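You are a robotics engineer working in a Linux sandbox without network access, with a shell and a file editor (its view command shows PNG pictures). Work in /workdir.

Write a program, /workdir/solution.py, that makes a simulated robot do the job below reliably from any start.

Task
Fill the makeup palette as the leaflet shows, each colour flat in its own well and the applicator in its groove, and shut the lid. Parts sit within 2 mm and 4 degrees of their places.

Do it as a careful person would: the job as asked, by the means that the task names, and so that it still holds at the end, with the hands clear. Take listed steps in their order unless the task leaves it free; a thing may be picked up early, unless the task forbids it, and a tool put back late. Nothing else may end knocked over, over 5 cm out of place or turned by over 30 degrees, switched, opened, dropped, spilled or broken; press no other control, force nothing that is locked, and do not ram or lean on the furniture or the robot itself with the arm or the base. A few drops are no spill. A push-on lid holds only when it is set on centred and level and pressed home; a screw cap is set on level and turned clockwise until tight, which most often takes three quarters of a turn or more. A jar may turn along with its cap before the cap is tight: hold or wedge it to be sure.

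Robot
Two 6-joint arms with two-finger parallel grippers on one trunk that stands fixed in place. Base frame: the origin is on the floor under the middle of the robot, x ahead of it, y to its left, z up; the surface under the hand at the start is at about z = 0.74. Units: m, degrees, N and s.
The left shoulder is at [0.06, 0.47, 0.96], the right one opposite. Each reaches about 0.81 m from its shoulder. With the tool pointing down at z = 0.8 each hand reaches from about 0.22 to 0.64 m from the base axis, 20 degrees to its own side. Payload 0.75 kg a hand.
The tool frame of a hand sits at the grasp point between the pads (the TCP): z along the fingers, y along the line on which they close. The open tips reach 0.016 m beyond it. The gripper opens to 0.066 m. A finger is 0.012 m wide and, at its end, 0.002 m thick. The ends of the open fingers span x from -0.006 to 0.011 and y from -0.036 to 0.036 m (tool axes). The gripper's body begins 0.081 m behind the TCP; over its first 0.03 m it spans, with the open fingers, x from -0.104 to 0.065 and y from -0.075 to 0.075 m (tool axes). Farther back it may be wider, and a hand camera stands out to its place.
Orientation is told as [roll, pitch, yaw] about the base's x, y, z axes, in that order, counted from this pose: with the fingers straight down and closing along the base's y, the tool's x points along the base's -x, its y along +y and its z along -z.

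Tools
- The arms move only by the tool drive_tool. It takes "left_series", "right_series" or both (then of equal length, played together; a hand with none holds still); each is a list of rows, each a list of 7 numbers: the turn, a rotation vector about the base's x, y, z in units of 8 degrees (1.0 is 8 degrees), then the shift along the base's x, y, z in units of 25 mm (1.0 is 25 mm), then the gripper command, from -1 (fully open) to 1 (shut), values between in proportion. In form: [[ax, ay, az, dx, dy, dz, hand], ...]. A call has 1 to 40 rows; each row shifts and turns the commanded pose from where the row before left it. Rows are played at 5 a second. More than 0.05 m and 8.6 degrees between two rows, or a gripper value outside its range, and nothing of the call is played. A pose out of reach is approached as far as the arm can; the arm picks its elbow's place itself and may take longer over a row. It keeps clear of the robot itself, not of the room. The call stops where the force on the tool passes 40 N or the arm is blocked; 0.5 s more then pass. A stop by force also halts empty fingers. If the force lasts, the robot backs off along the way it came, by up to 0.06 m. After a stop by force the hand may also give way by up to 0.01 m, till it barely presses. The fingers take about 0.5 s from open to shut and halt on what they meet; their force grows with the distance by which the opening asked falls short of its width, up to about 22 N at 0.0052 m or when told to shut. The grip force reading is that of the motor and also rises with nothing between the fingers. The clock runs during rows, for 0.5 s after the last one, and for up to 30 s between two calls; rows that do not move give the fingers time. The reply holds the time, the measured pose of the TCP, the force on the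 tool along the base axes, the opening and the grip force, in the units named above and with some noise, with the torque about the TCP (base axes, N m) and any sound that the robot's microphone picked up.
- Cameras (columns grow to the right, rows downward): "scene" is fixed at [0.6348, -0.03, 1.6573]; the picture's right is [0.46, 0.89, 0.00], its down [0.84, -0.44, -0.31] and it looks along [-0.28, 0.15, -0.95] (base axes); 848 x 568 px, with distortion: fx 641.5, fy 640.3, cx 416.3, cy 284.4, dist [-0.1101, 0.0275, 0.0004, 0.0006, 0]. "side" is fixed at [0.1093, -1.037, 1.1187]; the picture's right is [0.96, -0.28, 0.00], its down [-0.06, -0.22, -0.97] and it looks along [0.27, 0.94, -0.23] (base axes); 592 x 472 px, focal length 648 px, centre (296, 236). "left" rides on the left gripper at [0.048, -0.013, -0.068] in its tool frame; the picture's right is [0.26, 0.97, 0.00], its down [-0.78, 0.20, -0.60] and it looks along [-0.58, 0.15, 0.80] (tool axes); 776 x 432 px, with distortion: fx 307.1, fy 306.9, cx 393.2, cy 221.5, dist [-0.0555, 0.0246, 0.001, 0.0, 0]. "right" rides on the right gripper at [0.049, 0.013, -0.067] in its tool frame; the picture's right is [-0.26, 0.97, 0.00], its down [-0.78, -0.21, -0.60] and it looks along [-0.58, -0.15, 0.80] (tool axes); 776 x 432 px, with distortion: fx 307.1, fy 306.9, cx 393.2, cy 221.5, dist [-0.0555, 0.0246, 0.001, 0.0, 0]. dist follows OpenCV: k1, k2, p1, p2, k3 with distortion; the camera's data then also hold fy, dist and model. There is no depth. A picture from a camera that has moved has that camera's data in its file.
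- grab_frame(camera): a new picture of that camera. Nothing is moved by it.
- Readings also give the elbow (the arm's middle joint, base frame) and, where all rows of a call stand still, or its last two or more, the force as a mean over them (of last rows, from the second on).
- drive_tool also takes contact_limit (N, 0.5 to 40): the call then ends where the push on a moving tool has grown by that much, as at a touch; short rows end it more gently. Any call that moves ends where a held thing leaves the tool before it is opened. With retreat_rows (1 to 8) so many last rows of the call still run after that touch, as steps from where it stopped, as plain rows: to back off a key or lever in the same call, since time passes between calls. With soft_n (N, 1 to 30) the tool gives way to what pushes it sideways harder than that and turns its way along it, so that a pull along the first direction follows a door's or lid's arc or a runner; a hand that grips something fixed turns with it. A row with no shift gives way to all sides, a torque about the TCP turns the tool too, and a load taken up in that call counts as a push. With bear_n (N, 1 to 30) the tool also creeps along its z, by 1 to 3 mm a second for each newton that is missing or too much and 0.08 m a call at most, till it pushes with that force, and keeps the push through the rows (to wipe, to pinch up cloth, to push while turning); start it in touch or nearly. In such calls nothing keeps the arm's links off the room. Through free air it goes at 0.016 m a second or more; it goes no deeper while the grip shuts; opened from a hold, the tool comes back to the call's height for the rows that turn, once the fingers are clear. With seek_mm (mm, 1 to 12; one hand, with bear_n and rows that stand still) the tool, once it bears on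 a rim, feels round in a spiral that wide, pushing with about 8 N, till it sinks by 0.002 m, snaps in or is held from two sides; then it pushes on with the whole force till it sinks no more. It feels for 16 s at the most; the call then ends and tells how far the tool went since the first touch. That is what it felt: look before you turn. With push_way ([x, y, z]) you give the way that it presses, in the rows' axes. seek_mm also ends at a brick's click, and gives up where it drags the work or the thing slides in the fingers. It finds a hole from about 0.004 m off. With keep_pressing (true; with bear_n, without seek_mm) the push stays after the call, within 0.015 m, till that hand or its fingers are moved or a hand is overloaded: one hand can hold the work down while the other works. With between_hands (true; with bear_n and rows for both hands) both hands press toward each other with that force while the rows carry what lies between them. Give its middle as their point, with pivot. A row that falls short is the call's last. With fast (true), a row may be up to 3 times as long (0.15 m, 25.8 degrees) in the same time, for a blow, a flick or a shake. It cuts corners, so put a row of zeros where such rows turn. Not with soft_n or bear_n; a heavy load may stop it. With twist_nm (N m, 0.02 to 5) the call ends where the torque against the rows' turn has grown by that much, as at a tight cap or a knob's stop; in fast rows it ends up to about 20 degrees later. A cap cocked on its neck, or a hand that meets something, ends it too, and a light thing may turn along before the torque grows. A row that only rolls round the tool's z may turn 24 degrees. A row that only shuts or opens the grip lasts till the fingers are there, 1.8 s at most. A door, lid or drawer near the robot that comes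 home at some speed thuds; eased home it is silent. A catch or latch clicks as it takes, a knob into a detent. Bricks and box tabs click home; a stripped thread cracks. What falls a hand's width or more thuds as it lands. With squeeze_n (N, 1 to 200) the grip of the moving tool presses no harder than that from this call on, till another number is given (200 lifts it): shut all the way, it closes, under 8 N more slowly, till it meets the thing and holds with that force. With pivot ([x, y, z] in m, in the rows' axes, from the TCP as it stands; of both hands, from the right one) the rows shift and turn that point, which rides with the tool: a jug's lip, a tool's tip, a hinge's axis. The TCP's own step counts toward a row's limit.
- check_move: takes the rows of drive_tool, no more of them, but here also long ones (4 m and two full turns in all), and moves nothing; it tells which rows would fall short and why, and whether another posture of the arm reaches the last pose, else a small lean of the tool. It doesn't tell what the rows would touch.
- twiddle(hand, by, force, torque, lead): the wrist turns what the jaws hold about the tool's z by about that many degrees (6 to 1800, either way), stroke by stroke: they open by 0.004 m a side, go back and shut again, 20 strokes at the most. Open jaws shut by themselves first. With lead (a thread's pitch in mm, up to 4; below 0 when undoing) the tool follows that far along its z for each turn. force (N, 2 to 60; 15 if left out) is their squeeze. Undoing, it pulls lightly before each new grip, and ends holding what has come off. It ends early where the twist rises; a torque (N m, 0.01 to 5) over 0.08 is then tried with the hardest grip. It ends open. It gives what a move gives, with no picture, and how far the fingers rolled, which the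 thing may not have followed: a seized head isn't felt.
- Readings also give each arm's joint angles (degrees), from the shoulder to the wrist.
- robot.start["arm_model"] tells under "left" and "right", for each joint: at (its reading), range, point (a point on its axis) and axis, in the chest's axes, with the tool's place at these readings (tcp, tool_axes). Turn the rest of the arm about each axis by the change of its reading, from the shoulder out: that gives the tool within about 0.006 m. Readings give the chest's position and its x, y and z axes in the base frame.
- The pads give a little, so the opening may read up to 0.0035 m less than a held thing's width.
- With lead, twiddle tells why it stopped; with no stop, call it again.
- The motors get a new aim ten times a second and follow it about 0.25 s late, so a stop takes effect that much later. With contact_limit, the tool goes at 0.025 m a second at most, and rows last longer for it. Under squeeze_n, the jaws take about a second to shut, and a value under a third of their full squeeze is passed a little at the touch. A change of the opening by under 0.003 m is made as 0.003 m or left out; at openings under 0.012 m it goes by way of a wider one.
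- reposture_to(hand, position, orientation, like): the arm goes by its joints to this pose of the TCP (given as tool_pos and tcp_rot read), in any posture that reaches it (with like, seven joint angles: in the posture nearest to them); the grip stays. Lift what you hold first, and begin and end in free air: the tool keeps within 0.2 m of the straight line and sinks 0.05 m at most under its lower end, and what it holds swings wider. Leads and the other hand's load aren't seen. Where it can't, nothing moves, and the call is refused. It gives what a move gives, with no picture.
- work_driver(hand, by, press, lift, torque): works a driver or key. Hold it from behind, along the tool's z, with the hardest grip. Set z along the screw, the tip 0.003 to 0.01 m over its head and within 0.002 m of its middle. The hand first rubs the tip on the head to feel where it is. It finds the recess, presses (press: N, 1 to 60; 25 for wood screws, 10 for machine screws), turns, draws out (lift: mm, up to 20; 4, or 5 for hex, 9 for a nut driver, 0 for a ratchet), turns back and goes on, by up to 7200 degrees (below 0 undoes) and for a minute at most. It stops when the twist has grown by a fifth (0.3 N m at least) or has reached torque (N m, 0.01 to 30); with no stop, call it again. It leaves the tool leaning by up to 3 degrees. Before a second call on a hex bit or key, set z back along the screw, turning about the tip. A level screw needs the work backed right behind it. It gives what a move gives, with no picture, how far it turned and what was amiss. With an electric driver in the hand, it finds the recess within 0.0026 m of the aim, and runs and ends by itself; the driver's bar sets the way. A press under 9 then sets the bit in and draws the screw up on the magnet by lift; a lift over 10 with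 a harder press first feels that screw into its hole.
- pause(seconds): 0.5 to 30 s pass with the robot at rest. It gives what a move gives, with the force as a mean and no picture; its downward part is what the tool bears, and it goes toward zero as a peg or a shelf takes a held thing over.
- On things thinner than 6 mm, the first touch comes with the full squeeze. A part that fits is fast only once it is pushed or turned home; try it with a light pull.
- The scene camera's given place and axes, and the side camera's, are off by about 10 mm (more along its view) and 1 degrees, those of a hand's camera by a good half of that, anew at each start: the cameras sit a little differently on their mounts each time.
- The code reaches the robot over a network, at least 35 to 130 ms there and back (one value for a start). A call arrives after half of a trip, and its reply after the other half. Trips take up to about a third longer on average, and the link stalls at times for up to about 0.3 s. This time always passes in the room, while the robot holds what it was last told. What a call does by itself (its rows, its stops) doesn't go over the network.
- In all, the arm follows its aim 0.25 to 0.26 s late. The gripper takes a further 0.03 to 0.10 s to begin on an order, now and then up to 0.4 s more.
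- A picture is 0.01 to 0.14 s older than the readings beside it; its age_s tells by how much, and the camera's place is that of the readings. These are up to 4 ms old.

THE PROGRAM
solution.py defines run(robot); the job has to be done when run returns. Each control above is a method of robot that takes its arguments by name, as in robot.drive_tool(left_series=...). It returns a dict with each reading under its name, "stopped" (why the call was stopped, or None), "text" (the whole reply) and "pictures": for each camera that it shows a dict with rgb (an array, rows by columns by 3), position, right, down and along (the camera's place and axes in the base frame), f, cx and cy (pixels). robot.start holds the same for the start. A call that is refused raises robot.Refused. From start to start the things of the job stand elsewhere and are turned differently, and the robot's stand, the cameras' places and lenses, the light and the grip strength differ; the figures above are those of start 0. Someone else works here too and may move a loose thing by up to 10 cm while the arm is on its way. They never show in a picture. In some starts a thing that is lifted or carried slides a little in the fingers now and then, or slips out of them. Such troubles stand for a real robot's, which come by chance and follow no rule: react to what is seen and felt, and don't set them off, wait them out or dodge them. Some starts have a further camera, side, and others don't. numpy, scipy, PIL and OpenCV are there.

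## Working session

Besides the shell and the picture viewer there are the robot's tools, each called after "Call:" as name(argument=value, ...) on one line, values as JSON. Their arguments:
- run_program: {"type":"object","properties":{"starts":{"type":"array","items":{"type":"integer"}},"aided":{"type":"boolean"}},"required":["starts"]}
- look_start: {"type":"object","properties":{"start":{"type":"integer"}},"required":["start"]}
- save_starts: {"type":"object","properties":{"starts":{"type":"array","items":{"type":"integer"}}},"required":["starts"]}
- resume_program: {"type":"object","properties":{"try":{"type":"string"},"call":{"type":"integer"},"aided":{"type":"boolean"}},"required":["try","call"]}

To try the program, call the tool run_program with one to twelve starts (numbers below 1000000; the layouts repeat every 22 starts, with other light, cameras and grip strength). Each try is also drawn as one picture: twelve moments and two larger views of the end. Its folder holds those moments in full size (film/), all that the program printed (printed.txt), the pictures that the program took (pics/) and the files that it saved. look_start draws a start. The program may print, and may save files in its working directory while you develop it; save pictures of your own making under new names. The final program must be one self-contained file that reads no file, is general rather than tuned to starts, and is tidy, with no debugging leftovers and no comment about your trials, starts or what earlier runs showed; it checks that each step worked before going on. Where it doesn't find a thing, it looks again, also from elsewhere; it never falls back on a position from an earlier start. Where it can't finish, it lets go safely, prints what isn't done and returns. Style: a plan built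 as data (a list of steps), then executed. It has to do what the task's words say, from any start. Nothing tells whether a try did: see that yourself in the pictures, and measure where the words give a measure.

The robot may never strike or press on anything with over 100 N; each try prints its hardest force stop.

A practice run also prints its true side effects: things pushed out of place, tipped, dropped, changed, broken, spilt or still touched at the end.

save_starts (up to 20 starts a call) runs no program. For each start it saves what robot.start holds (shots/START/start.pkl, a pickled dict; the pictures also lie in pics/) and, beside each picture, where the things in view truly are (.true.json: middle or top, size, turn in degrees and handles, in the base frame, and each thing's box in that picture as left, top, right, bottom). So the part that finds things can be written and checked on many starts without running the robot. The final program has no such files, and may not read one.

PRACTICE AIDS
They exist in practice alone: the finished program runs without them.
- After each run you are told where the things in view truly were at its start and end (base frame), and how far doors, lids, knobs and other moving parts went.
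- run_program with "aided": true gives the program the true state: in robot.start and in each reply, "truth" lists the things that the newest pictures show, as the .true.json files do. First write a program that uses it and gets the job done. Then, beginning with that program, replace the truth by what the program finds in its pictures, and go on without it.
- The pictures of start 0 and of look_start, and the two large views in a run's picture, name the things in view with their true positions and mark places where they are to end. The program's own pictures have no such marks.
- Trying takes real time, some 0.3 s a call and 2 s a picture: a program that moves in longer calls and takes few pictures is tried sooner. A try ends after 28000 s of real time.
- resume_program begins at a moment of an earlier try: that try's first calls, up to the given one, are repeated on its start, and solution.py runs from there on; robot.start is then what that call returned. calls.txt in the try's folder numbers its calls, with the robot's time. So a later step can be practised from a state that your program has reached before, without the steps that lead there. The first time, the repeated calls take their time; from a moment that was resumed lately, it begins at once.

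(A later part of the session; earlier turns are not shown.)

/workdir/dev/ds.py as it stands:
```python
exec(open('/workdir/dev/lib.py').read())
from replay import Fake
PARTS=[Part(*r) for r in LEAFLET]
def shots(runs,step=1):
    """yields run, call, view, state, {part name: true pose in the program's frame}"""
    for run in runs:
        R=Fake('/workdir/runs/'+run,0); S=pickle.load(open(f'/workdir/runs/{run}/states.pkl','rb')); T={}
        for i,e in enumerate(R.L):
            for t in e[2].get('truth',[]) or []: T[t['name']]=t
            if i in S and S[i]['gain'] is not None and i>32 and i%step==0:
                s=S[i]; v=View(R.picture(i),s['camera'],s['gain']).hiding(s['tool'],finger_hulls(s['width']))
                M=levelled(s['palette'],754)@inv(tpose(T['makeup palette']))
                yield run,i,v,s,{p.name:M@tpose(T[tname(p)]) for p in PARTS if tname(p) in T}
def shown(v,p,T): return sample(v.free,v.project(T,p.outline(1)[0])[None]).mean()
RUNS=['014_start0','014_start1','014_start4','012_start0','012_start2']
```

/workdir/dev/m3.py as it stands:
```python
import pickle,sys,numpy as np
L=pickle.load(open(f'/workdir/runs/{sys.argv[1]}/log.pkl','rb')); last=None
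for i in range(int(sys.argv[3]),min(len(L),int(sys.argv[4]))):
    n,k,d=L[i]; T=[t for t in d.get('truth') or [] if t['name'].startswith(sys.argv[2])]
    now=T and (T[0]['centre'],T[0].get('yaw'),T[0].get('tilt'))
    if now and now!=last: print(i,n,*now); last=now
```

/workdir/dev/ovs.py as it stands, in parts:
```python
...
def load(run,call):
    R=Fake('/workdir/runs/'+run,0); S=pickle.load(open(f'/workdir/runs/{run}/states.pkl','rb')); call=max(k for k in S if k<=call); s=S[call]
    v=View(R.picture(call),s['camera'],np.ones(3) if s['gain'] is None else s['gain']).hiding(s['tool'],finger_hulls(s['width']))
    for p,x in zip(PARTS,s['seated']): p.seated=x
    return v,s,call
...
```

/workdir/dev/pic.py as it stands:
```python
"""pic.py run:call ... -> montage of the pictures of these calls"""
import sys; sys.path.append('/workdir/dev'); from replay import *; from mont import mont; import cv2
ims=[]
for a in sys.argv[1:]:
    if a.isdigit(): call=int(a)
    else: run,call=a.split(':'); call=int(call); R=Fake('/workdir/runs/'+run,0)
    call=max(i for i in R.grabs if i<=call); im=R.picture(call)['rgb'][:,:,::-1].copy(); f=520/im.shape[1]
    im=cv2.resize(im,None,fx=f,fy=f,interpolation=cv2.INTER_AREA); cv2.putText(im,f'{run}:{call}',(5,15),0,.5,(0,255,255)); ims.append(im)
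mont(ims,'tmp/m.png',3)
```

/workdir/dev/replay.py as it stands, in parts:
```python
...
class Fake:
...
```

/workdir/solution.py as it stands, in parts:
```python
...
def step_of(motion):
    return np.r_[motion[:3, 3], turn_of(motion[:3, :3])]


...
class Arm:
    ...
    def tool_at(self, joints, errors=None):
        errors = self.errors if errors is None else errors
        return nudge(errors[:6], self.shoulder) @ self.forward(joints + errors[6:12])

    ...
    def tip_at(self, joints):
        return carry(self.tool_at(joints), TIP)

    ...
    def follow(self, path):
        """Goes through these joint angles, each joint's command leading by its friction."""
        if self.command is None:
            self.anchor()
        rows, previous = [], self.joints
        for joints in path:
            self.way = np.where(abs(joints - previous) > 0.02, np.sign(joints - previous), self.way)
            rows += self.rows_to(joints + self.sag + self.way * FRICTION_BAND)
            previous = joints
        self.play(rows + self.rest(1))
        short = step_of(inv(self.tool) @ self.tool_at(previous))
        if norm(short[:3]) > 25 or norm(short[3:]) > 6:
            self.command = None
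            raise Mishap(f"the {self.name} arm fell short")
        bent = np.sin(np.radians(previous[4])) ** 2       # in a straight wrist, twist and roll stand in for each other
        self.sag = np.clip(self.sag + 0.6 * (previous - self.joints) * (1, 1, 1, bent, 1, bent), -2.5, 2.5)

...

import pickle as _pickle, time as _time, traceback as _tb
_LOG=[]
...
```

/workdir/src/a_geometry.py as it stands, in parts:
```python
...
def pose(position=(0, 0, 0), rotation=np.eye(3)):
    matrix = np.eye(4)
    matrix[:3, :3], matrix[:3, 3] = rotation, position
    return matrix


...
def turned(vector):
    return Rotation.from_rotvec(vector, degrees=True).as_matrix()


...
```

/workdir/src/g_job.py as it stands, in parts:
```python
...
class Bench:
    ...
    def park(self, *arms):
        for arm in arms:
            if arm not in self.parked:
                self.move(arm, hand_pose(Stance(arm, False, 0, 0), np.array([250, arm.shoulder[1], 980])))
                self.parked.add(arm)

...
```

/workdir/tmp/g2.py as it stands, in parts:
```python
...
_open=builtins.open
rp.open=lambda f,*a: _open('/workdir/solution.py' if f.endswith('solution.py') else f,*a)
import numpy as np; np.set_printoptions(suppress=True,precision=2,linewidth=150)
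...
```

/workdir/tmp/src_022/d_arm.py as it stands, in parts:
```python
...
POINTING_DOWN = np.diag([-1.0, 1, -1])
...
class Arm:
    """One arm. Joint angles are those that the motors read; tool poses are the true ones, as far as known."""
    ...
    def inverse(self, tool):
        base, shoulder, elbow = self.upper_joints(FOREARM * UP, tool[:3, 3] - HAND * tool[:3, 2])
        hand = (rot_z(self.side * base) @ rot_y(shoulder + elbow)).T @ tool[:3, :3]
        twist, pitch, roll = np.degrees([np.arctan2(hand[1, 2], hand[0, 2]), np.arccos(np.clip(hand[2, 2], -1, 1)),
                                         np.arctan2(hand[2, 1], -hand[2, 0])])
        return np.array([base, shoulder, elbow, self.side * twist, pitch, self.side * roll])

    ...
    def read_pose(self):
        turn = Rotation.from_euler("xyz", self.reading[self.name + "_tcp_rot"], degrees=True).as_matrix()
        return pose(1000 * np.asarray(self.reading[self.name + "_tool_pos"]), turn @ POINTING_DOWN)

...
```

```bash
cd /workdir; cat > dev/fin.py <<'E'
import pickle,sys,numpy as np
for run in sys.argv[1:]:
    L=pickle.load(open(f'/workdir/runs/{run}/log.pkl','rb')); T={}
    for n,k,d in L:
        for t in d.get('truth') or []: T[t['name']]=t
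    print(run,[(n.split()[0],t['centre'],t.get('tilt')) for n,t in T.items() if ('pan' in n or 'appl' in n) and (abs(t['centre'][2]-.753)>.0011 or t.get('tilt',0)>3)])
E
python3 dev/fin.py 023_start19 023_start10 023_start11; for r in 19 10 11; do echo $r; grep -E "DROP|MISHAP" runs/023_start$r/debug.txt | sed 's/MISHAP Mishap//' | cut -c1-90 | uniq -f1 -c | tr '\n' ';' | sed 's/  */ /g'; echo; done
```

```text
023_start19 [('yellow', [0.511, 0.161, 0.744], 180), ('red', [0.502, 0.338, 0.761], 90), ('applicator', [0.544, -0.086, 0.755], 78)]
023_start10 [('orange', [0.496, 0.058, 0.744], 180), ('highlighter', [0.4, -0.075, 0.756], 8), ('applicator', [0.46, 0.022, 0.753], 90)]
023_start11 [('purple', [0.533, 0.11, 0.744], 180), ('blue', [0.492, 0.066, 0.762], 90), ('green', [0.458, 0.211, 0.761], 90)]
19
 1 [50] DROP white [533.29 158.8 786.05]; 1 [53] ('the white is not squarely between the fingers'); 1 [86] ("the fingers don't get round the white"); 1 [92] ('the white is not where it was'); 1 [115] ('the white is nowhere to be seen'); 1 [187] DROP yellow [522.67 111.66 784.72]; 1 [190] ('the yellow is not squarely between the fingers'); 7 [214] ('the yellow is nowhere to be seen'); 1 [403] DROP orange [536.2 58.32 786.15]; 1 [406] ('the orange is not squarely between the fingers'); 1 [511] DROP red [485.71 297.93 787.53]; 1 [514] ('the red is not squarely between the fingers'); 7 [538] ('the red is nowhere to be seen'); 1 [740] DROP purple [500.88 78.34 786.85]; 1 [743] ('the purple is not squarely between the fingers'); 1 [839] ("the purple doesn't lie flat in its well"); 1 [950] DROP blue [518.39 111.13 783.42]; 1 [953] ('the blue is not squarely between the fingers'); 1 [1064] DROP green [476.96 198.36 788.34]; 1 [1067] ('the green is not squarely between the fingers');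 1 [1128] DROP brown [478.55 88.5 784.89]; 1 [1131] ('the brown is not squarely between the fingers'); 1 [1310] DROP black [489.68 109.11 784.43]; 1 [1313] ('the black is not squarely between the fingers'); 1 [1322] ('the black is not where it was'); 1 [1344] ('the black is nowhere to be seen'); 1 [1357] ('the black is not where it was'); 1 [1380] ('the black is nowhere to be seen'); 1 [1506] DROP highlighter [550.63 -20.93 782.48]; 1 [1509] ('the highlighter is not squarely between the fingers'); 1 [1635] ("the highlighter doesn't go into its well"); 1 [1703] DROP blusher [498.22 -60.45 785.14]; 1 [1706] ('the blusher is not squarely between the fingers'); 1 [1802] ("the blusher doesn't lie flat in its well"); 1 [1909] DROP bronzer [496.96 -27.12 788.14]; 1 [1912] ('the bronzer is not squarely between the fingers'); 1 [2110] DROP applicator [470.13 -30. 813.48]; 1 [2113] ('the applicator is not squarely between the fingers'); 7 [2118] ('there is no better place for the palette'); 8 [2153] ('the yellow is nowhere to be seen');
10
 1 [54] DROP white [471.67 108.04 784.76]; 1 [57] ('the white is not squarely between the fingers'); 1 [128] DROP yellow [466.69 -33.88 781.46]; 1 [131] ('the yellow is not squarely between the fingers'); 1 [226] ("the yellow doesn't lie flat in its well"); 1 [338] DROP orange [485.9 41.14 784.59]; 1 [341] ('the orange is not squarely between the fingers'); 7 [366] ('the orange is nowhere to be seen'); 1 [564] DROP red [511.28 -16.7 780.12]; 1 [567] ('the red is not squarely between the fingers'); 1 [681] DROP purple [507. 19.23 784.19]; 1 [684] ('the purple is not squarely between the fingers'); 1 [790] DROP blue [453.26 -24.48 778.23]; 1 [793] ('the blue is not squarely between the fingers'); 1 [910] DROP green [431.44 141.5 785.47]; 1 [913] ('the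 green is not squarely between the fingers'); 1 [967] ("the fingers don't get round the green"); 1 [1068] DROP brown [507.2 74.91 783.49]; 1 [1071] ('the brown is not squarely between the fingers'); 1 [1178] DROP black [458.89 40.98 781.16]; 1 [1181] ('the black is not squarely between the fingers'); 1 [1190] ('the black is not where it was'); 1 [1214] ('the black is nowhere to be seen'); 1 [1247] ('the black is not squarely between the fingers'); 1 [1354] DROP highlighter [246.91 -6.88 884.98]; 1 [1357] ('the highlighter is not squarely between the fingers'); 1 [1423] DROP blusher [ 309.32 -197.98 838.11]; 1 [1427] ('the blusher is not squarely between the fingers'); 1 [1553] DROP bronzer [ 307.15 -243.24 836.48]; 1 [1557] ('the bronzer is not squarely between the fingers'); 1 [1626] DROP applicator [ 365.62 -274.56 826.64]; 1 [1630] ('the applicator is not squarely between the fingers'); 1 [1659] ('the right arm was stopped: stopped in row 27 (right hand): the held thing left th; 1 [1670] ("the applicator doesn't lie as it seemed to"); 2 [1712] ('the applicator is not where it was'); 7 [1791] ('the orange is nowhere to be seen'); 4 [1975] ('the left arm fell short');
11
 1 [52] DROP white [537.77 113.11 785.96]; 1 [55] ('the white is not squarely between the fingers'); 1 [90] ("the fingers don't get round the white"); 1 [155] DROP yellow [492.12 111.43 784.25]; 1 [158] ('the yellow is not squarely between the fingers'); 1 [192] ("the fingers don't get round the yellow"); 1 [255] DROP orange [557.88 36.63 786.25]; 1 [258] ('the orange is not squarely between the fingers'); 1 [448] DROP red [486.56 188.56 783.81]; 1 [451] ('the red is not squarely between the fingers'); 1 [499] ("the fingers don't get round the red"); 1 [604] DROP purple [535.1 70.36 786.6 ]; 1 [607] ('the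 purple is not squarely between the fingers'); 7 [630] ('the purple is nowhere to be seen'); 1 [810] DROP blue [512.71 63.43 781.36]; 1 [813] ('the blue is not squarely between the fingers'); 1 [838] ('the blue is nowhere to be seen'); 1 [857] ('the blue is not where it was'); 5 [879] ('the blue is nowhere to be seen'); 1 [991] ('the green is not where it was'); 7 [1012] ('the green is nowhere to be seen'); 1 [1207] DROP brown [544.03 206.82 784.66]; 1 [1210] ('the brown is not squarely between the fingers'); 1 [1251] ("the fingers don't get round the brown"); 1 [1331] ('the black is not where it was'); 1 [1352] ('the black is nowhere to be seen'); 1 [1386] DROP black [513.67 208.09 785.38]; 1 [1389] ('the black is not squarely between the fingers'); 1 [1431] ("the fingers don't get round the black"); 1 [1535] ("the fingers don't get round the highlighter"); 1 [1556] DROP highlighter [ 428.17 -188.02 787.93]; 1 [1559] ('the highlighter is not squarely between the fingers'); 1 [1663] DROP blusher [504.06 -89.51 783.49]; 1 [1666] ('the blusher is not squarely between the fingers'); 1 [1748] ("the blusher doesn't lie flat in its well"); 1 [1868] DROP bronzer [485.48 -67.12 785.86]; 1 [1871] ('the bronzer is not squarely between the fingers'); 1 [1980] DROP applicator [463.59 -47.13 789.75]; 1 [1983] ('the applicator is not squarely between the fingers'); 8 [2178] ('the purple is nowhere to be seen');
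```

```bash
cd /workdir; python3 dev/m3.py 023_start10 highl 1350 2000; grep -E "lie highl|doubtful" runs/023_start10/debug.txt | cut -c1-150; echo; python3 dev/m3.py 023_start11 green 0 1000; grep -v "sink\|press \|palette fit" runs/023_start10/debug.txt | awk -F'[][]' '$2>=1968' | cut -c1-330 | head -12
```

```text
1350 drive_tool [0.468, -0.214, 0.76] -88.0 0
1351 drive_tool [0.468, -0.213, 0.76] -88.0 0
1352 drive_tool [0.469, -0.213, 0.783] -88.0 2
1353 drive_tool [0.241, -0.032, 0.891] -62.0 1
1354 drive_tool [0.245, -0.012, 0.881] -62.0 2
1355 drive_tool [0.245, -0.013, 0.744] -59.0 0
1377 drive_tool [0.244, -0.011, 0.744] -59.0 0
1378 drive_tool [0.244, -0.011, 0.782] -59.0 2
1379 drive_tool [0.393, -0.075, 0.779] -4.0 0
1381 drive_tool [0.393, -0.075, 0.765] -3.0 0
1383 drive_tool [0.394, -0.074, 0.761] -3.0 1
1384 drive_tool [0.395, -0.074, 0.76] -3.0 1
1385 drive_tool [0.396, -0.073, 0.759] -3.0 0
1386 drive_tool [0.397, -0.073, 0.759] -3.0 0
1388 drive_tool [0.396, -0.074, 0.76] -3.0 0
1390 drive_tool [0.395, -0.074, 0.759] -3.0 1
1391 drive_tool [0.395, -0.074, 0.758] -3.0 1
1392 drive_tool [0.394, -0.074, 0.758] -4.0 1
1393 drive_tool [0.394, -0.075, 0.758] -4.0 0
1394 drive_tool [0.394, -0.075, 0.758] -4.0 1
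1395 drive_tool [0.393, -0.074, 0.757] -4.0 1
1396 drive_tool [0.394, -0.074, 0.756] -4.0 1
1398 drive_tool [0.394, -0.075, 0.756] -4.0 0
1399 drive_tool [0.394, -0.074, 0.756] -4.0 1
1400 drive_tool [0.396, -0.076, 0.756] -3.0 0
1401 drive_tool [0.396, -0.075, 0.753] -3.0 0
1526 drive_tool [0.396, -0.076, 0.753] -3.0 0
1977 drive_tool [0.396, -0.075, 0.755] -3.0 11
1978 reposture_to [0.396, -0.076, 0.753] -2.0 0
1979 drive_tool [0.396, -0.076, 0.753] -3.0 0
1983 drive_tool [0.396, -0.076, 0.755] -3.0 4
1984 drive_tool [0.395, -0.076, 0.761] -2.0 23
1985 drive_tool [0.4, -0.075, 0.756] 3.0 8
[1405] lie highlighter 1.0 129 [ 0.21 -0.16  0.48 -0.71 -0.54 -0.29] highest 0.8

0 start [0.46, 0.215, 0.76] -90.0 0
481 drive_tool [0.459, 0.215, 0.76] -90.0 0
482 drive_tool [0.46, 0.215, 0.76] -90.0 0
484 drive_tool [0.46, 0.214, 0.76] -90.0 0
506 drive_tool [0.461, 0.214, 0.763] -91.0 23
508 drive_tool [0.462, 0.211, 0.762] -88.0 21
509 drive_tool [0.464, 0.211, 0.762] -89.0 25
510 drive_tool [0.465, 0.211, 0.763] -89.0 35
511 drive_tool [0.465, 0.211, 0.763] -90.0 71
512 drive_tool [0.466, 0.211, 0.761] -91.0 76
513 drive_tool [0.465, 0.211, 0.761] -91.0 69
515 drive_tool [0.464, 0.211, 0.761] -90.0 90
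516 drive_tool [0.464, 0.21, 0.761] -90.0 90
530 drive_tool [0.464, 0.208, 0.761] -90.0 90
531 drive_tool [0.464, 0.21, 0.761] -90.0 90
  [1968] route -2.06 0.0 0.0 0.0 0.0
[1971] MISHAP Mishap('the orange is nowhere to be seen')
  [1971] route -2.21 0.0 0.0 0.0 0.0
  [1973] hover left (True, 34, 285) [0. 0. 0.] 0.7
  [1973] route -0.6 0.0 0.0 0.0 0.0
[1975] MISHAP Mishap('the left arm fell short')
[1977] MISHAP Mishap('the left arm fell short')
[1979] MISHAP Mishap('the left arm fell short')
[1981] MISHAP Mishap('the left arm fell short')
  [1984] route -0.3 0.0 0.0 0.0 0.0
```

```bash
cd /workdir; python3 dev/pic.py 023_start19:194 023_start19:520 023_start19:2118 023_start11:818 023_start10:345 023_start11:991
```

```text
(no output)
```

View /workdir/tmp/m.png

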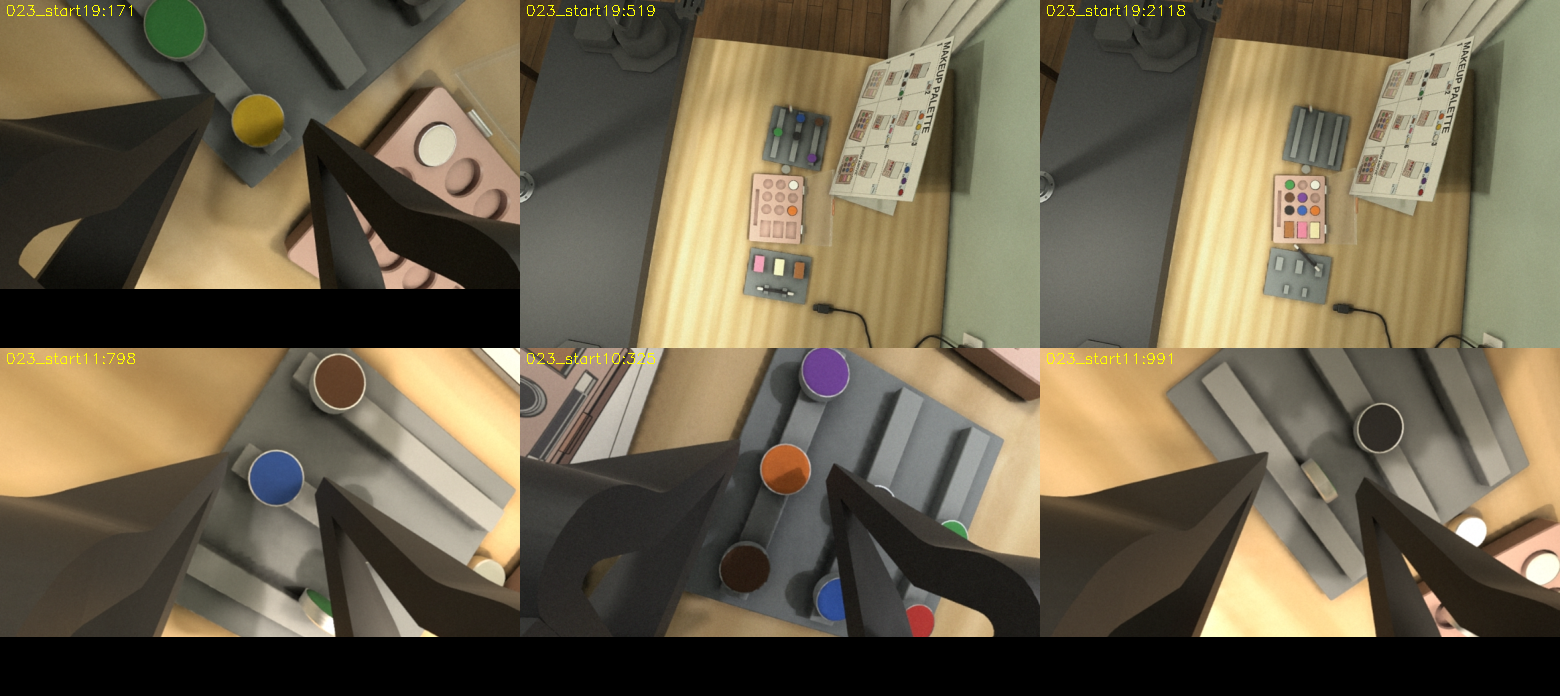

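```bash
cd /workdir; python3 - <<'E'
import pickle,numpy as np
L=pickle.load(open('/workdir/runs/023_start10/log.pkl','rb'))
for i in list(range(1944,1952))+list(range(1968,1987)):
    n,k,d=L[i]; h='left' if 'left_series' in k or k.get('hand')=='left' else 'right'
    print(i,n[:6],h[0],len(k.get(h+'_series',[])),d.get('time_s'),d.get(h+'_tool_pos'),d.get(h+'_tcp_rot'),d.get(h+'_joint angles'),d.get(h+'_ft_force'),[l for l in d.get('text','').split('\n') if 'short' in l and not l.startswith('truth')][:1])
E
```

```text
1944 drive_ l 40 4667.7 [0.4128, -0.0005, 0.8092] [-4.0, 22.9, 87.8] [48.9, 44.9, 0.0, 72.4, 18.0, 44.3, 126.6] [-9.4, 11.0, 2.5] []
1945 drive_ l 13 4670.9 [0.4344, -0.0668, 0.7805] [2.1, 31.3, 107.1] [51.2, 57.3, 0.0, 56.5, 20.9, 39.3, 144.5] [-9.5, 14.8, 4.6] []
1946 drive_ l 4 4672.4 [0.4349, -0.0681, 0.7813] [2.1, 31.7, 107.3] [51.2, 57.3, 0.0, 56.5, 21.2, 38.9, 144.5] [-9.5, 12.3, 3.4] []
1947 grab_f r 0 None None None None None []
1948 drive_ l 11 4675.4 [0.4317, -0.0265, 0.7997] [2.1, 32.1, 107.1] [48.5, 48.2, 0.0, 71.2, 26.4, 34.6, 136.5] [10.6, -13.7, -5.0] []
1949 grab_f r 0 None None None None None []
1950 drive_ l 40 4684.2 [0.2717, 0.4383, 0.9966] [-2.0, 0.9, 3.5] [6.6, -26.0, 0.0, 127.5, 2.1, 79.1, 9.7] [7.2, -2.1, 1.5] []
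1951 drive_ l 9 4686.6 [0.2579, 0.4721, 1.0089] [-0.4, -0.1, 1.7] [-1.0, -30.2, 0.0, 128.0, 0.4, 82.2, 0.6] [5.8, -0.7, 2.8] []
1968 drive_ l 23 4741.6 [0.2561, 0.4702, 1.0038] [-0.5, -0.1, 1.0] [-0.6, -30.5, 0.0, 129.2, 0.5, 81.3, 0.3] [5.7, -2.7, 3.8] []
1969 drive_ r 23 4746.8 [0.42, -0.3303, 0.9367] [-2.3, 33.7, -59.2] [6.5, 18.7, 0.0, 95.4, 29.5, 84.4, 57.2] [-9.9, -3.2, -1.6] []
1970 drive_ r 4 4748.2 [0.4202, -0.3302, 0.9368] [-2.3, 33.7, -59.2] [6.6, 18.7, 0.0, 95.4, 29.5, 84.4, 57.2] [-9.6, -2.1, -0.2] []
1971 grab_f r 0 None None None None None []
1972 drive_ r 23 4753.6 [0.2522, -0.4738, 0.9994] [-1.8, 0.2, 0.7] [0.8, -30.9, 0.0, 130.3, -1.8, 80.9, 0.4] [5.9, 3.3, 2.7] []
1973 grab_f r 0 None None None None None []
1974 drive_ l 40 4764.1 [0.4102, -0.0021, 0.8088] [-3.6, 23.0, 87.8] [49.1, 44.9, 0.0, 72.4, 18.3, 44.4, 126.5] [-7.9, 11.2, 2.0] []
1975 drive_ l 13 4767.3 [0.4318, -0.0685, 0.7782] [1.9, 31.3, 106.6] [51.4, 57.5, 0.0, 56.5, 21.0, 39.1, 144.2] [-10.5, 15.7, 3.4] []
1976 repost l 0 4768.1 [0.4197, -0.0747, 0.7658] [2.1, 30.7, 106.3] [52.8, 58.7, 0.0, 56.5, 20.6, 38.2, 145.2] [0.0, 1.6, 2.7] []
1977 drive_ l 8 4770.3 [0.4177, -0.0712, 0.77] [2.6, 30.3, 106.9] [52.7, 57.5, 0.0, 57.9, 20.6, 38.4, 145.6] [12.3, -15.1, -5.7] []
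1978 repost l 0 4771.2 [0.4129, -0.0737, 0.7647] [2.8, 30.2, 107.3] [53.3, 57.9, 0.0, 58.1, 20.4, 37.8, 146.5] [-6.7, 14.1, 10.6] []
1979 drive_ l 11 4773.9 [0.4058, -0.0707, 0.7673] [3.6, 29.5, 107.6] [53.5, 56.6, 0.0, 60.0, 20.7, 38.0, 146.6] [9.2, -10.9, -6.5] []
1980 repost l 0 4774.8 [0.4045, -0.074, 0.7667] [3.5, 30.1, 108.0] [53.8, 56.7, 0.0, 60.1, 20.8, 37.1, 147.1] [-0.9, 5.4, 11.7] []
1981 drive_ l 11 4777.6 [0.3956, -0.0689, 0.7676] [3.8, 28.8, 107.8] [54.3, 55.3, 0.0, 62.4, 20.2, 37.4, 147.7] [9.2, -11.7, -6.4] []
1982 repost l 0 4778.4 [0.3936, -0.0727, 0.7671] [3.5, 29.3, 108.0] [54.8, 55.4, 0.0, 62.5, 20.0, 36.5, 148.4] [-2.2, 8.8, 11.7] []
1983 drive_ l 11 4781.2 [0.3864, -0.0682, 0.771] [4.1, 28.5, 108.3] [55.0, 53.8, 0.0, 64.7, 20.0, 36.8, 148.8] [11.5, -15.1, -5.6] []
1984 drive_ l 10 4783.9 [0.3829, -0.0673, 0.7845] [4.5, 28.9, 109.0] [55.2, 51.6, 0.0, 66.3, 20.1, 36.9, 149.5] [8.5, -9.7, -4.4] []
1985 drive_ l 40 4792.5 [0.2714, 0.3926, 0.9728] [-1.3, 2.0, 5.5] [18.3, -21.9, 0.0, 129.0, 2.1, 74.3, 23.2] [6.1, -3.3, 2.3] []
1986 drive_ l 13 4795.7 [0.2541, 0.4676, 0.9993] [0.4, -0.4, 1.2] [1.1, -31.0, 0.0, 130.3, -0.4, 80.3, 2.3] [-0.2, -0.8, -3.9] []
```

```bash
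cd /workdir; cat > dev/lead.py <<'E'
"""lead.py run hand a b: commanded minus measured joints, call by call"""
exec(open('/workdir/dev/ds.py').read())
def leads(run,h):
    R=Fake('/workdir/runs/'+run,0); arm=Arm(R,h); cmd=None
    for i,(n,k,d) in enumerate(R.L):
        if n=='reposture_to' and k['hand']==h:
            cmd=pose(np.array(k['position'])*1000,Rotation.from_euler('xyz',k['orientation'],degrees=True).as_matrix()@POINTING_DOWN)
        elif n=='drive_tool' and h+'_series' in k and cmd is not None:
            for r in k[h+'_series']: cmd=pose(cmd[:3,3]+25*np.array(r[3:6]),turned(8*np.array(r[:3]))@cmd[:3,:3])
        else: continue
        arm.reading=d; yield i,n,len(k.get(h+'_series',[])),arm.joints,arm.inverse(cmd)-arm.joints,cmd[:3,3]-arm.read_pose()[:3,3],d
if __name__=='__main__':
    np.set_printoptions(precision=1)
    for i,n,rows,j,lead,off,d in leads(sys.argv[1],sys.argv[2]):
        if int(sys.argv[3])<=i<int(sys.argv[4]) and (rows>8 or rows==0 or len(sys.argv)>5): print(i,n[:5],rows,j.round(),lead,off,d.get('stopped') or '')
E
python3 dev/lead.py 023_start10 left 1040 2000 | awk 'NR<12 || NR%3==0 || $1>1965' | cut -c1-150
```

```text
1043 drive 24 [  51.   60.   54.  -27.   40. -135.] [ 1.2  1.1 -1.4  1.4 -0.2 -1.7] [-10.1 -14.2  -4.4] 
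1046 drive 12 [  51.   57.   57.  -28.   40. -134.] [-0.2 -1.4 -1.3  0.5 -0.3 -0.9] [ 7.3 -7.3 24. ] 
1049 drive 11 [  53.   46.   73.  -31.   35. -128.] [ 0.1 -1.  -1.2  0.8 -0.4 -0.9] [ 3.4 -9.8 18.1] 
1051 drive 22 [  34.   33.   96.  -28.   33. -123.] [-0.6 -0.9 -0.7  0.7 -0.7 -0.9] [ 8.2 -1.9 11.8] 
1054 drive 10 [  34.   36.   97.  -31.   30. -120.] [-0.4  0.8 -1.1  0.9 -0.4 -1. ] [ 4.9 -1.5 -2. ] 
1067 drive 10 [  34.   34.   97.  -30.   31. -121.] [-0.2 -0.9 -0.4  0.3 -1.1 -0.5] [ 6.2 -4.7 11.1] 
1068 drive 14 [  46.   45.   75.  -18.   40. -143.] [ 0.2  0.6 -2.1  0.6 -0.  -1.2] [ 4.9 -9.5  5.7] 
1071 drive 11 [  50.   54.   58.  -11.   46. -156.] [ 0.2  0.6 -2.2  0.9 -0.1 -1.4] [ 3.  -9.8  6.3] 
1075 drive 40 [ 20. -15. 122.  -1.  77. -26.] [ 0.2 -0.8  1.1 -0.2 -1.7  0.9] [ 0.1 -0.3 -2.3] 
1076 drive 15 [ -0. -30. 128.   1.  82.  -0.] [ 0.3 -0.4  1.2 -0.2 -1.7  0.9] [ 0.7 -0.4 -4.6] 
1084 drive 32 [25. 25. 85. 35. 77. 76.] [ 0.7  0.7 -1.6 -0.1 -0.2  0.2] [ 3.7 -7.6  1.9] 
1087 drive 32 [ -0. -30. 129.  -0.  82.   1.] [ 0.8 -0.4  1.1 -0.4 -1.6  0.6] [ 0.4 -1.3 -4.3] 
1106 drive 20 [ 39.  32. 102.  46.  51.  69.] [ 0.4 -0.2 -1.1 -0.1  0.1 -0.8] [ 3.5 -6.8  6.5] 
1125 drive 38 [ -0. -30. 128.   0.  83.   1.] [ 0.7 -0.4  0.2 -0.6 -1.9  0.5] [ 5.5 -0.4  0.6] 
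1178 drive 14 [  54.   47.   72.  -27.   49. -113.] [-0.1  0.5 -1.8  0.7 -0.6 -1.3] [ 5.1 -9.1  4.6] 
1185 drive 9 [ -0. -30. 128.   0.  82.   1.] [ 0.4 -0.4  1.  -0.1 -1.7  0.4] [ 1.3 -1.1 -4. ] 
1200 drive 32 [25. 25. 85. 35. 76. 77.] [ 0.5  0.8 -1.7  0.2 -0.1 -0.3] [ 4.4 -6.9  1.5] 
1211 drive 23 [  0. -30. 129.   0.  81.   1.] [ 0.3 -0.2  1.  -0.5 -1.8 -0.1] [ 1.9  0.8 -4.2] 
1222 drive 40 [  5. -29. 129.  -1.  81.  -2.] [ 0.1  0.   0.8 -0.2 -1.7  0.7] [ 2.4  0.2 -4.2] 
1261 drive 40 [ 39.  36.  91.  16.  36. 135.] [ 0.2  0.8 -2.   0.3 -0.1 -0.2] [ 6.3 -9.   3.3] 
1277 drive 26 [ 11.  33.  99.  31.  33. 118.] [-0.2 -0.6 -0.7  0.5 -0.2 -0.9] [ 7.9 -0.   9.8] 
1300 drive 9 [ 10.  37.  98.  35.  30. 112.] [-0.3  1.  -2.   0.5  0.1 -0.9] [11.   0.3  1.4] 
1326 drive 24 [ 45.  55.  62.  23.  47. 128.] [ 1.3  1.5 -1.8  0.2  0.4 -0.8] [ -8.8 -11.5  -6.4] 
1362 drive 40 [54. 44. 79. 36. 68. 67.] [ 0.4  1.  -2.3  0.1  0.1  0.1] [ 2.  -9.9  0.8] 
1379 drive 23 [ 51.  54.  63.  34.  44. 118.] [-0.4  1.  -2.8 -0.3  0.7  0.4] [ 9.  -4.9  4.9] 
1406 drive 40 [  5. -27. 127.   2.  81.   7.] [ 0.1  0.1  0.7 -0.5 -1.5 -0.1] [ 2.4  0.9 -4.1] 
1447 drive 23 [ 7. 18. 96. 31. 83. 60.] [ 0.7  0.5 -1.1  0.2 -0.4  0.1] [ 4.8 -5.8  1. ] 
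1512 drive 15 [ 46.  25. 115.  45.  25.  99.] [ 0.1 -0.1 -0.9  0.5 -0.1 -1.1] [ 4.6 -6.   5.7] 
1529 drive 12 [ 50.  51.  65.  22.  48. 125.] [-0.  -0.7 -1.8  0.4  0.4 -0.4] [ 6.  -8.4 18.1] 
1765 drive 13 [ 51.  57.  56.  21.  39. 143.] [ 0.2  1.5 -3.7  0.4  0.6  0.2] [  5.2 -11.5   7. ] 
1771 drive 9 [ -1. -30. 128.   0.  82.   1.] [ 0.8  0.   0.4 -0.5 -1.2  0.6] [ 2.5 -1.1 -2.3] 
1780 drive 32 [ -1. -30. 128.   0.  82.   1.] [ 0.9 -0.2  0.9 -0.5 -1.5  0.9] [ 1.3 -1.5 -3.8] 
1794 drive 40 [ 49.  45.  73.  19.  44. 126.] [ 0.2  1.2 -3.2  0.3  0.7  0.2] [  5.6 -11.4   5.7] 
1800 drive 40 [  7. -26. 128.   2.  79.  10.] [ 0.8  0.4  0.4 -0.7 -1.2  1. ] [ 2.6 -1.  -3.4] 
1807 drive 18 [26. 25. 83. 35. 78. 77.] [-0.2 -0.9 -0.4  0.4 -0.4 -0.5] [ 3.7 -1.4  9.6] 
1818 drive 23 [ -0. -30. 129.   0.  81.   1.] [ 1.1 -0.   0.8 -0.6 -1.4  0.9] [ 1.5 -1.9 -4.1] 
1828 drive 11 [ 49.  48.  72.  26.  34. 137.] [-0.5 -0.9 -1.3  1.   0.1 -1.5] [ 9.3 -5.3 18.7] 
1833 drive 40 [42. 45. 51. 33. 81. 98.] [ 0.4  1.3 -3.3  0.3  0.7  0.6] [ 2.  -9.1  6. ] 
1845 drive 23 [ 7. 18. 96. 31. 84. 60.] [ 1.   0.8 -1.4  0.3 -0.3  0.3] [ 5.5 -7.8  0.1] 
1855 drive 13 [ 51.  57.  57.  21.  39. 144.] [ 0.2  1.4 -3.8  0.6  0.9  0.1] [  3.9 -12.2   7.7] 
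1861 drive 9 [ -1. -30. 128.   1.  82.   1.] [ 1.  -0.   0.6 -0.6 -1.3  0.9] [ 1.8 -1.2 -3.1] 
1870 drive 32 [ -1. -30. 128.   0.  82.   0.] [ 1.1 -0.3  0.9 -0.5 -1.3  0.9] [ 0.4 -2.1 -3.8] 
1884 drive 40 [ 49.  45.  72.  18.  44. 126.] [ 0.3  1.1 -2.8  0.7  0.5 -0. ] [  2.9 -11.9   5.1] 
1890 drive 40 [  7. -26. 127.   2.  80.  10.] [ 1.1 -0.2  0.7 -0.5 -1.3  1.1] [ 0.9 -2.7 -2.9] 
1897 drive 18 [26. 25. 83. 34. 78. 78.] [-0.1 -0.7 -0.9  0.4  0.  -0.4] [ 4.  -2.2 10.5] 
1908 drive 23 [ -0. -30. 129.   0.  81.   1.] [ 1.2  0.   0.7 -0.5 -1.3  1.1] [ 1.5 -2.5 -3.7] 
1918 drive 11 [ 48.  48.  71.  26.  35. 136.] [-0.2 -1.  -1.2  0.9 -0.2 -1.2] [ 7.8 -6.7 19.4] 
1923 drive 40 [42. 45. 51. 33. 81. 98.] [ 0.5  1.3 -3.3  0.5  0.7  0.5] [ 1.  -9.8  6.5] 
1935 drive 23 [ 7. 18. 96. 31. 84. 60.] [ 0.9  0.7 -1.2  0.4 -0.3  0.3] [ 4.5 -7.3  0.4] 
1945 drive 13 [ 51.  57.  57.  21.  39. 145.] [ 0.3  1.3 -3.6  0.5  0.5 -0.3] [  4.2 -12.4   8.2] 
1951 drive 9 [ -1. -30. 128.   0.  82.   1.] [ 1.2 -0.1  0.5 -0.6 -1.1  1. ] [ 1.6 -2.  -2.4] 
1960 drive 32 [ -1. -30. 128.   1.  82.  -0.] [ 1.6 -0.3  0.8 -0.6 -1.3  1.5] [ 0.9 -3.4 -3.1] 
1968 drive 23 [ -1. -31. 129.   1.  81.   0.] [ 1.6  0.2  0.6 -0.7 -1.3  1.5] [ 2.2 -3.1 -3.5] 
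1974 drive 40 [ 49.  45.  72.  18.  44. 127.] [ 0.3  1.1 -3.1  0.4  0.5 -0. ] [  5.  -11.9   6.1] 
1975 drive 13 [ 51.  57.  57.  21.  39. 144.] [ 0.3  1.4 -3.9  0.5  0.9  0.2] [  3.4 -13.2   8.6] 
1976 repos 0 [ 53.  59.  57.  20.  38. 145.] [ 0.2 -0.5 -0.3  0.2 -0.   0.2] [ 0.2 -4.1  7.8] 
1978 repos 0 [ 53.  58.  58.  20.  38. 147.] [ 0.9  0.3 -0.5 -0.1 -0.1  0.4] [-7.2 -7.4  0.7] 
1979 drive 11 [ 53.  57.  60.  21.  38. 147.] [ 0.4 -2.5  0.  -0.3 -0.3  0.1] [ 1.5 -8.6 27.7] 
1980 repos 0 [ 54.  57.  60.  21.  37. 147.] [ 1.1  0.5 -0.4 -0.3  0.1  0.6] [-10.7  -6.3  -4. ] 
1981 drive 11 [ 54.  55.  63.  20.  37. 148.] [ 0.5 -2.4 -0.1 -0.  -0.  -0. ] [ 0.4 -9.1 27.2] 
1982 repos 0 [ 55.  55.  62.  20.  37. 148.] [ 1.   0.5 -0.3  0.1  0.   0.3] [-9.9 -5.7 -4.1] 
1983 drive 11 [ 55.  54.  65.  20.  37. 149.] [ 0.5 -2.2  0.1  0.2 -0.  -0.2] [-1.2 -8.3 24.2] 
1984 drive 10 [ 55.  52.  66.  20.  37. 150.] [ 0.6 -2.3  0.2 -0.1 -0.3 -0. ] [-1.6 -8.4 24.5] 
1985 drive 40 [ 18. -22. 129.   2.  74.  23.] [-0.9 -0.6 -0.3  0.1  0.2 -1.1] [1.4 2.7 3.7] 
1986 drive 13 [  1. -31. 130.  -0.  80.   2.] [-0.1 -0.6 -1.1 -0.1  0.2 -0.3] [3.7 0.5 8. ] 
```

```bash
cd /workdir; cat > dev/arr.py <<'E'
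"""arrival errors of follow(), by replay"""
import sys; sys.path.append('/workdir/dev'); import replay as RP; from replay import *
np.set_printoptions(suppress=True,precision=1,legacy='1.25',linewidth=200)
for run in sys.argv[2:]:
    src=open('runs/'+run+'/solution.py').read(); src=src[:src.index('import pickle as _pickle')]
    src=src.replace("        short = step_of(inv(self.tool) @ self.tool_at(previous))\n","        short = step_of(inv(self.tool) @ self.tool_at(previous)); REC.append((R.i,self.name,len(rows),previous,self.joints,self.sag.copy(),self.way.copy(),self.tip_at(self.joints)-self.tip_at(previous),self.tip_at(previous)))\n")
    G={'__name__':'sol'}; exec(compile(src,'sol','exec'),G); G['dbg']=lambda *a,level=1:None
    import traceback,types; G['_tb']=traceback; G['ROBOT']=types.SimpleNamespace(truth={}); G['print']=lambda *a:None; G['REC']=[]
    R=Fake('runs/'+run,int(sys.argv[1])); G['R']=R
    try: G['run'](R)
    except Stop: pass
    pickle.dump(G['REC'],open(f'tmp/arr_{run}.pkl','wb'))
    low=[r for r in G['REC'] if r[8][2]<800 and r[2]>18]; e=np.array([r[7] for r in low])
    print(run,len(low),'z',np.percentile(e[:,2],(0,5,25,50,75,100)),'xy',np.percentile(np.hypot(e[:,0],e[:,1]),(50,95,100)))
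E
(python3 dev/arr.py 700 022_start10 022_start6 022_start17 & python3 dev/arr.py 700 022_start3 022_start13 022_start20; wait)
```

```text
022_start3 20 z [-9.7 -8.4 -3.5 -1.8  1.7  5.9] xy [2.3 3.2 3.3]
022_start13 17 z [-12.4 -12.   -3.5  -1.3   1.1   5.5] xy [2.3 3.3 3.6]
022_start20 22 z [-12.8  -8.3  -7.   -1.4   1.    4. ] xy [1.9 3.9 4. ]
022_start10 36 z [-7.9 -7.  -3.6 -1.4  1.5  6.2] xy [2.2 3.8 5.4]
022_start6 16 z [-14.6 -11.4  -7.1  -5.    0.3   4.9] xy [2.5 4.  5.4]
022_start17 19 z [-11.9 -10.4  -7.8  -5.1  -1.1   4.4] xy [2.5 3.8 5. ]
```

```bash
cd /workdir; cat > tmp/t11.py <<'E'
import pickle,glob,numpy as np
np.set_printoptions(suppress=True,precision=2,linewidth=200)
for f in sorted(glob.glob('tmp/arr_*.pkl')):
    REC=pickle.load(open(f,'rb'))
    for h in('left','right'):
        r=[x for x in REC if x[1]==h and x[2]>8]
        if len(r)<12: continue
        J=np.array([x[4] for x in r]); S=np.array([x[3]+x[5]-x[4] for x in r]); Wy=np.array([x[6] for x in r])
        up=np.sin(np.radians(J[:,1]+11.3)); fo=np.sin(np.radians(J[:,1]+J[:,2])); park=J[:,1]<-20
        out=[]
        for j,X in ((1,np.c_[np.ones(len(r)),up,Wy[:,1]]),(2,np.c_[np.ones(len(r)),up,Wy[:,2]]),(4,np.c_[np.ones(len(r)),up,Wy[:,4]])):
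            c=np.linalg.lstsq(X,S[:,j],rcond=None)[0]; out.append(f'j{j} {c} res {np.std(S[:,j]-X@c):.2f}')
        print(f[12:-4],h[0],len(r),'park',S[park].mean(0) if park.any() else None,'work',S[~park].mean(0)); print('      ',*out)
E
python3 tmp/t11.py
```

```text
start10 l 43 park [ 0.24  0.2  -0.51 -0.21 -0.22  0.36] work [ 0.07 -1.16 -0.78  0.04  0.03  0.04]
       j1 [-0.14 -1.26  0.03] res 0.20 j2 [-0.53 -0.33  0.04] res 0.32 j4 [-0.08  0.12 -0.07] res 0.27
start10 r 81 park [ 0.25 -0.37 -0.2  -0.07 -0.16  0.55] work [ 0.13 -0.91 -0.93 -0.22  0.18  0.3 ]
       j1 [-0.48 -0.42 -0.15] res 0.37 j2 [-0.49 -0.52 -0.15] res 0.38 j4 [-0.13  0.32 -0.1 ] res 0.33
start13 l 56 park [-0.08  0.5  -0.68  0.05 -0.36  0.08] work [ 0.03 -1.15 -0.91  0.08  0.1  -0.1 ]
       j1 [ 0.05 -1.45  0.01] res 0.26 j2 [-0.64 -0.28 -0.1 ] res 0.35 j4 [-0.14  0.24 -0.19] res 0.21
start13 r 29 park [ 0.06  0.52 -0.79 -0.11 -0.22  0.11] work [-0.06 -1.2  -0.76  0.14  0.2  -0.11]
       j1 [-0.02 -1.45 -0.01] res 0.22 j2 [-0.71 -0.07 -0.05] res 0.38 j4 [-0.03  0.22 -0.15] res 0.34
start17 l 45 park [-0.05  0.17 -0.41 -0.03 -0.16  0.07] work [-0.01 -1.38 -0.38  0.22 -0.11 -0.02]
       j1 [-0.26 -1.35  0.02] res 0.15 j2 [-0.39  0.03 -0.1 ] res 0.23 j4 [-0.05 -0.12 -0.16] res 0.18
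start17 r 47 park [-0.01  0.42 -0.7   0.   -0.21  0.02] work [-0.06 -1.13 -0.67 -0.03  0.03 -0.1 ]
       j1 [-0.01 -1.39  0.05] res 0.20 j2 [-0.67 -0.01  0.01] res 0.31 j4 [-0.11  0.14 -0.12] res 0.30
start20 l 46 park [ 0.04  0.19 -0.56 -0.04 -0.27  0.13] work [ 0.03 -1.36 -0.54  0.11 -0.04 -0.03]
       j1 [-0.23 -1.32  0.02] res 0.20 j2 [-0.45 -0.07 -0.15] res 0.27 j4 [-0.13  0.02 -0.19] res 0.24
start20 r 46 park [-0.31  0.05 -0.46  0.07 -0.21 -0.2 ] work [-0.01 -1.42 -0.24 -0.02 -0.2   0.  ]
       j1 [-0.36 -1.29  0.  ] res 0.15 j2 [-0.39  0.19 -0.02] res 0.26 j4 [-0.12 -0.11 -0.18] res 0.27
start3 l 51 park [ 0.    0.44 -0.6  -0.14 -0.31  0.17] work [-0.06 -0.99 -1.07  0.02  0.16 -0.21]
       j1 [ 0.07 -1.29  0.03] res 0.21 j2 [-0.71 -0.41 -0.05] res 0.34 j4 [-0.1   0.27 -0.15] res 0.22
start3 r 35 park [-0.37  0.12 -0.62  0.1  -0.12 -0.45] work [-0.03 -1.31 -0.4  -0.08 -0.04 -0.17]
       j1 [-0.31 -1.29  0.01] res 0.19 j2 [-0.5   0.1  -0.05] res 0.30 j4 [-0.11  0.04 -0.16] res 0.24
start6 l 47 park [-0.1   0.2  -0.49  0.02 -0.01 -0.11] work [ 0.01 -1.44 -0.24  0.33 -0.33 -0.17]
       j1 [-0.23 -1.45  0.02] res 0.17 j2 [-0.45  0.31 -0.17] res 0.29 j4 [ 0.05 -0.53 -0.25] res 0.28
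start6 r 43 park [ 0.29  0.23 -0.64 -0.02  0.    0.24] work [ 0.09 -1.14 -0.87 -0.06  0.18  0.23]
       j1 [-0.21 -1.17 -0.05] res 0.15 j2 [-0.67 -0.24 -0.07] res 0.28 j4 [ 0.1   0.06 -0.13] res 0.30
```

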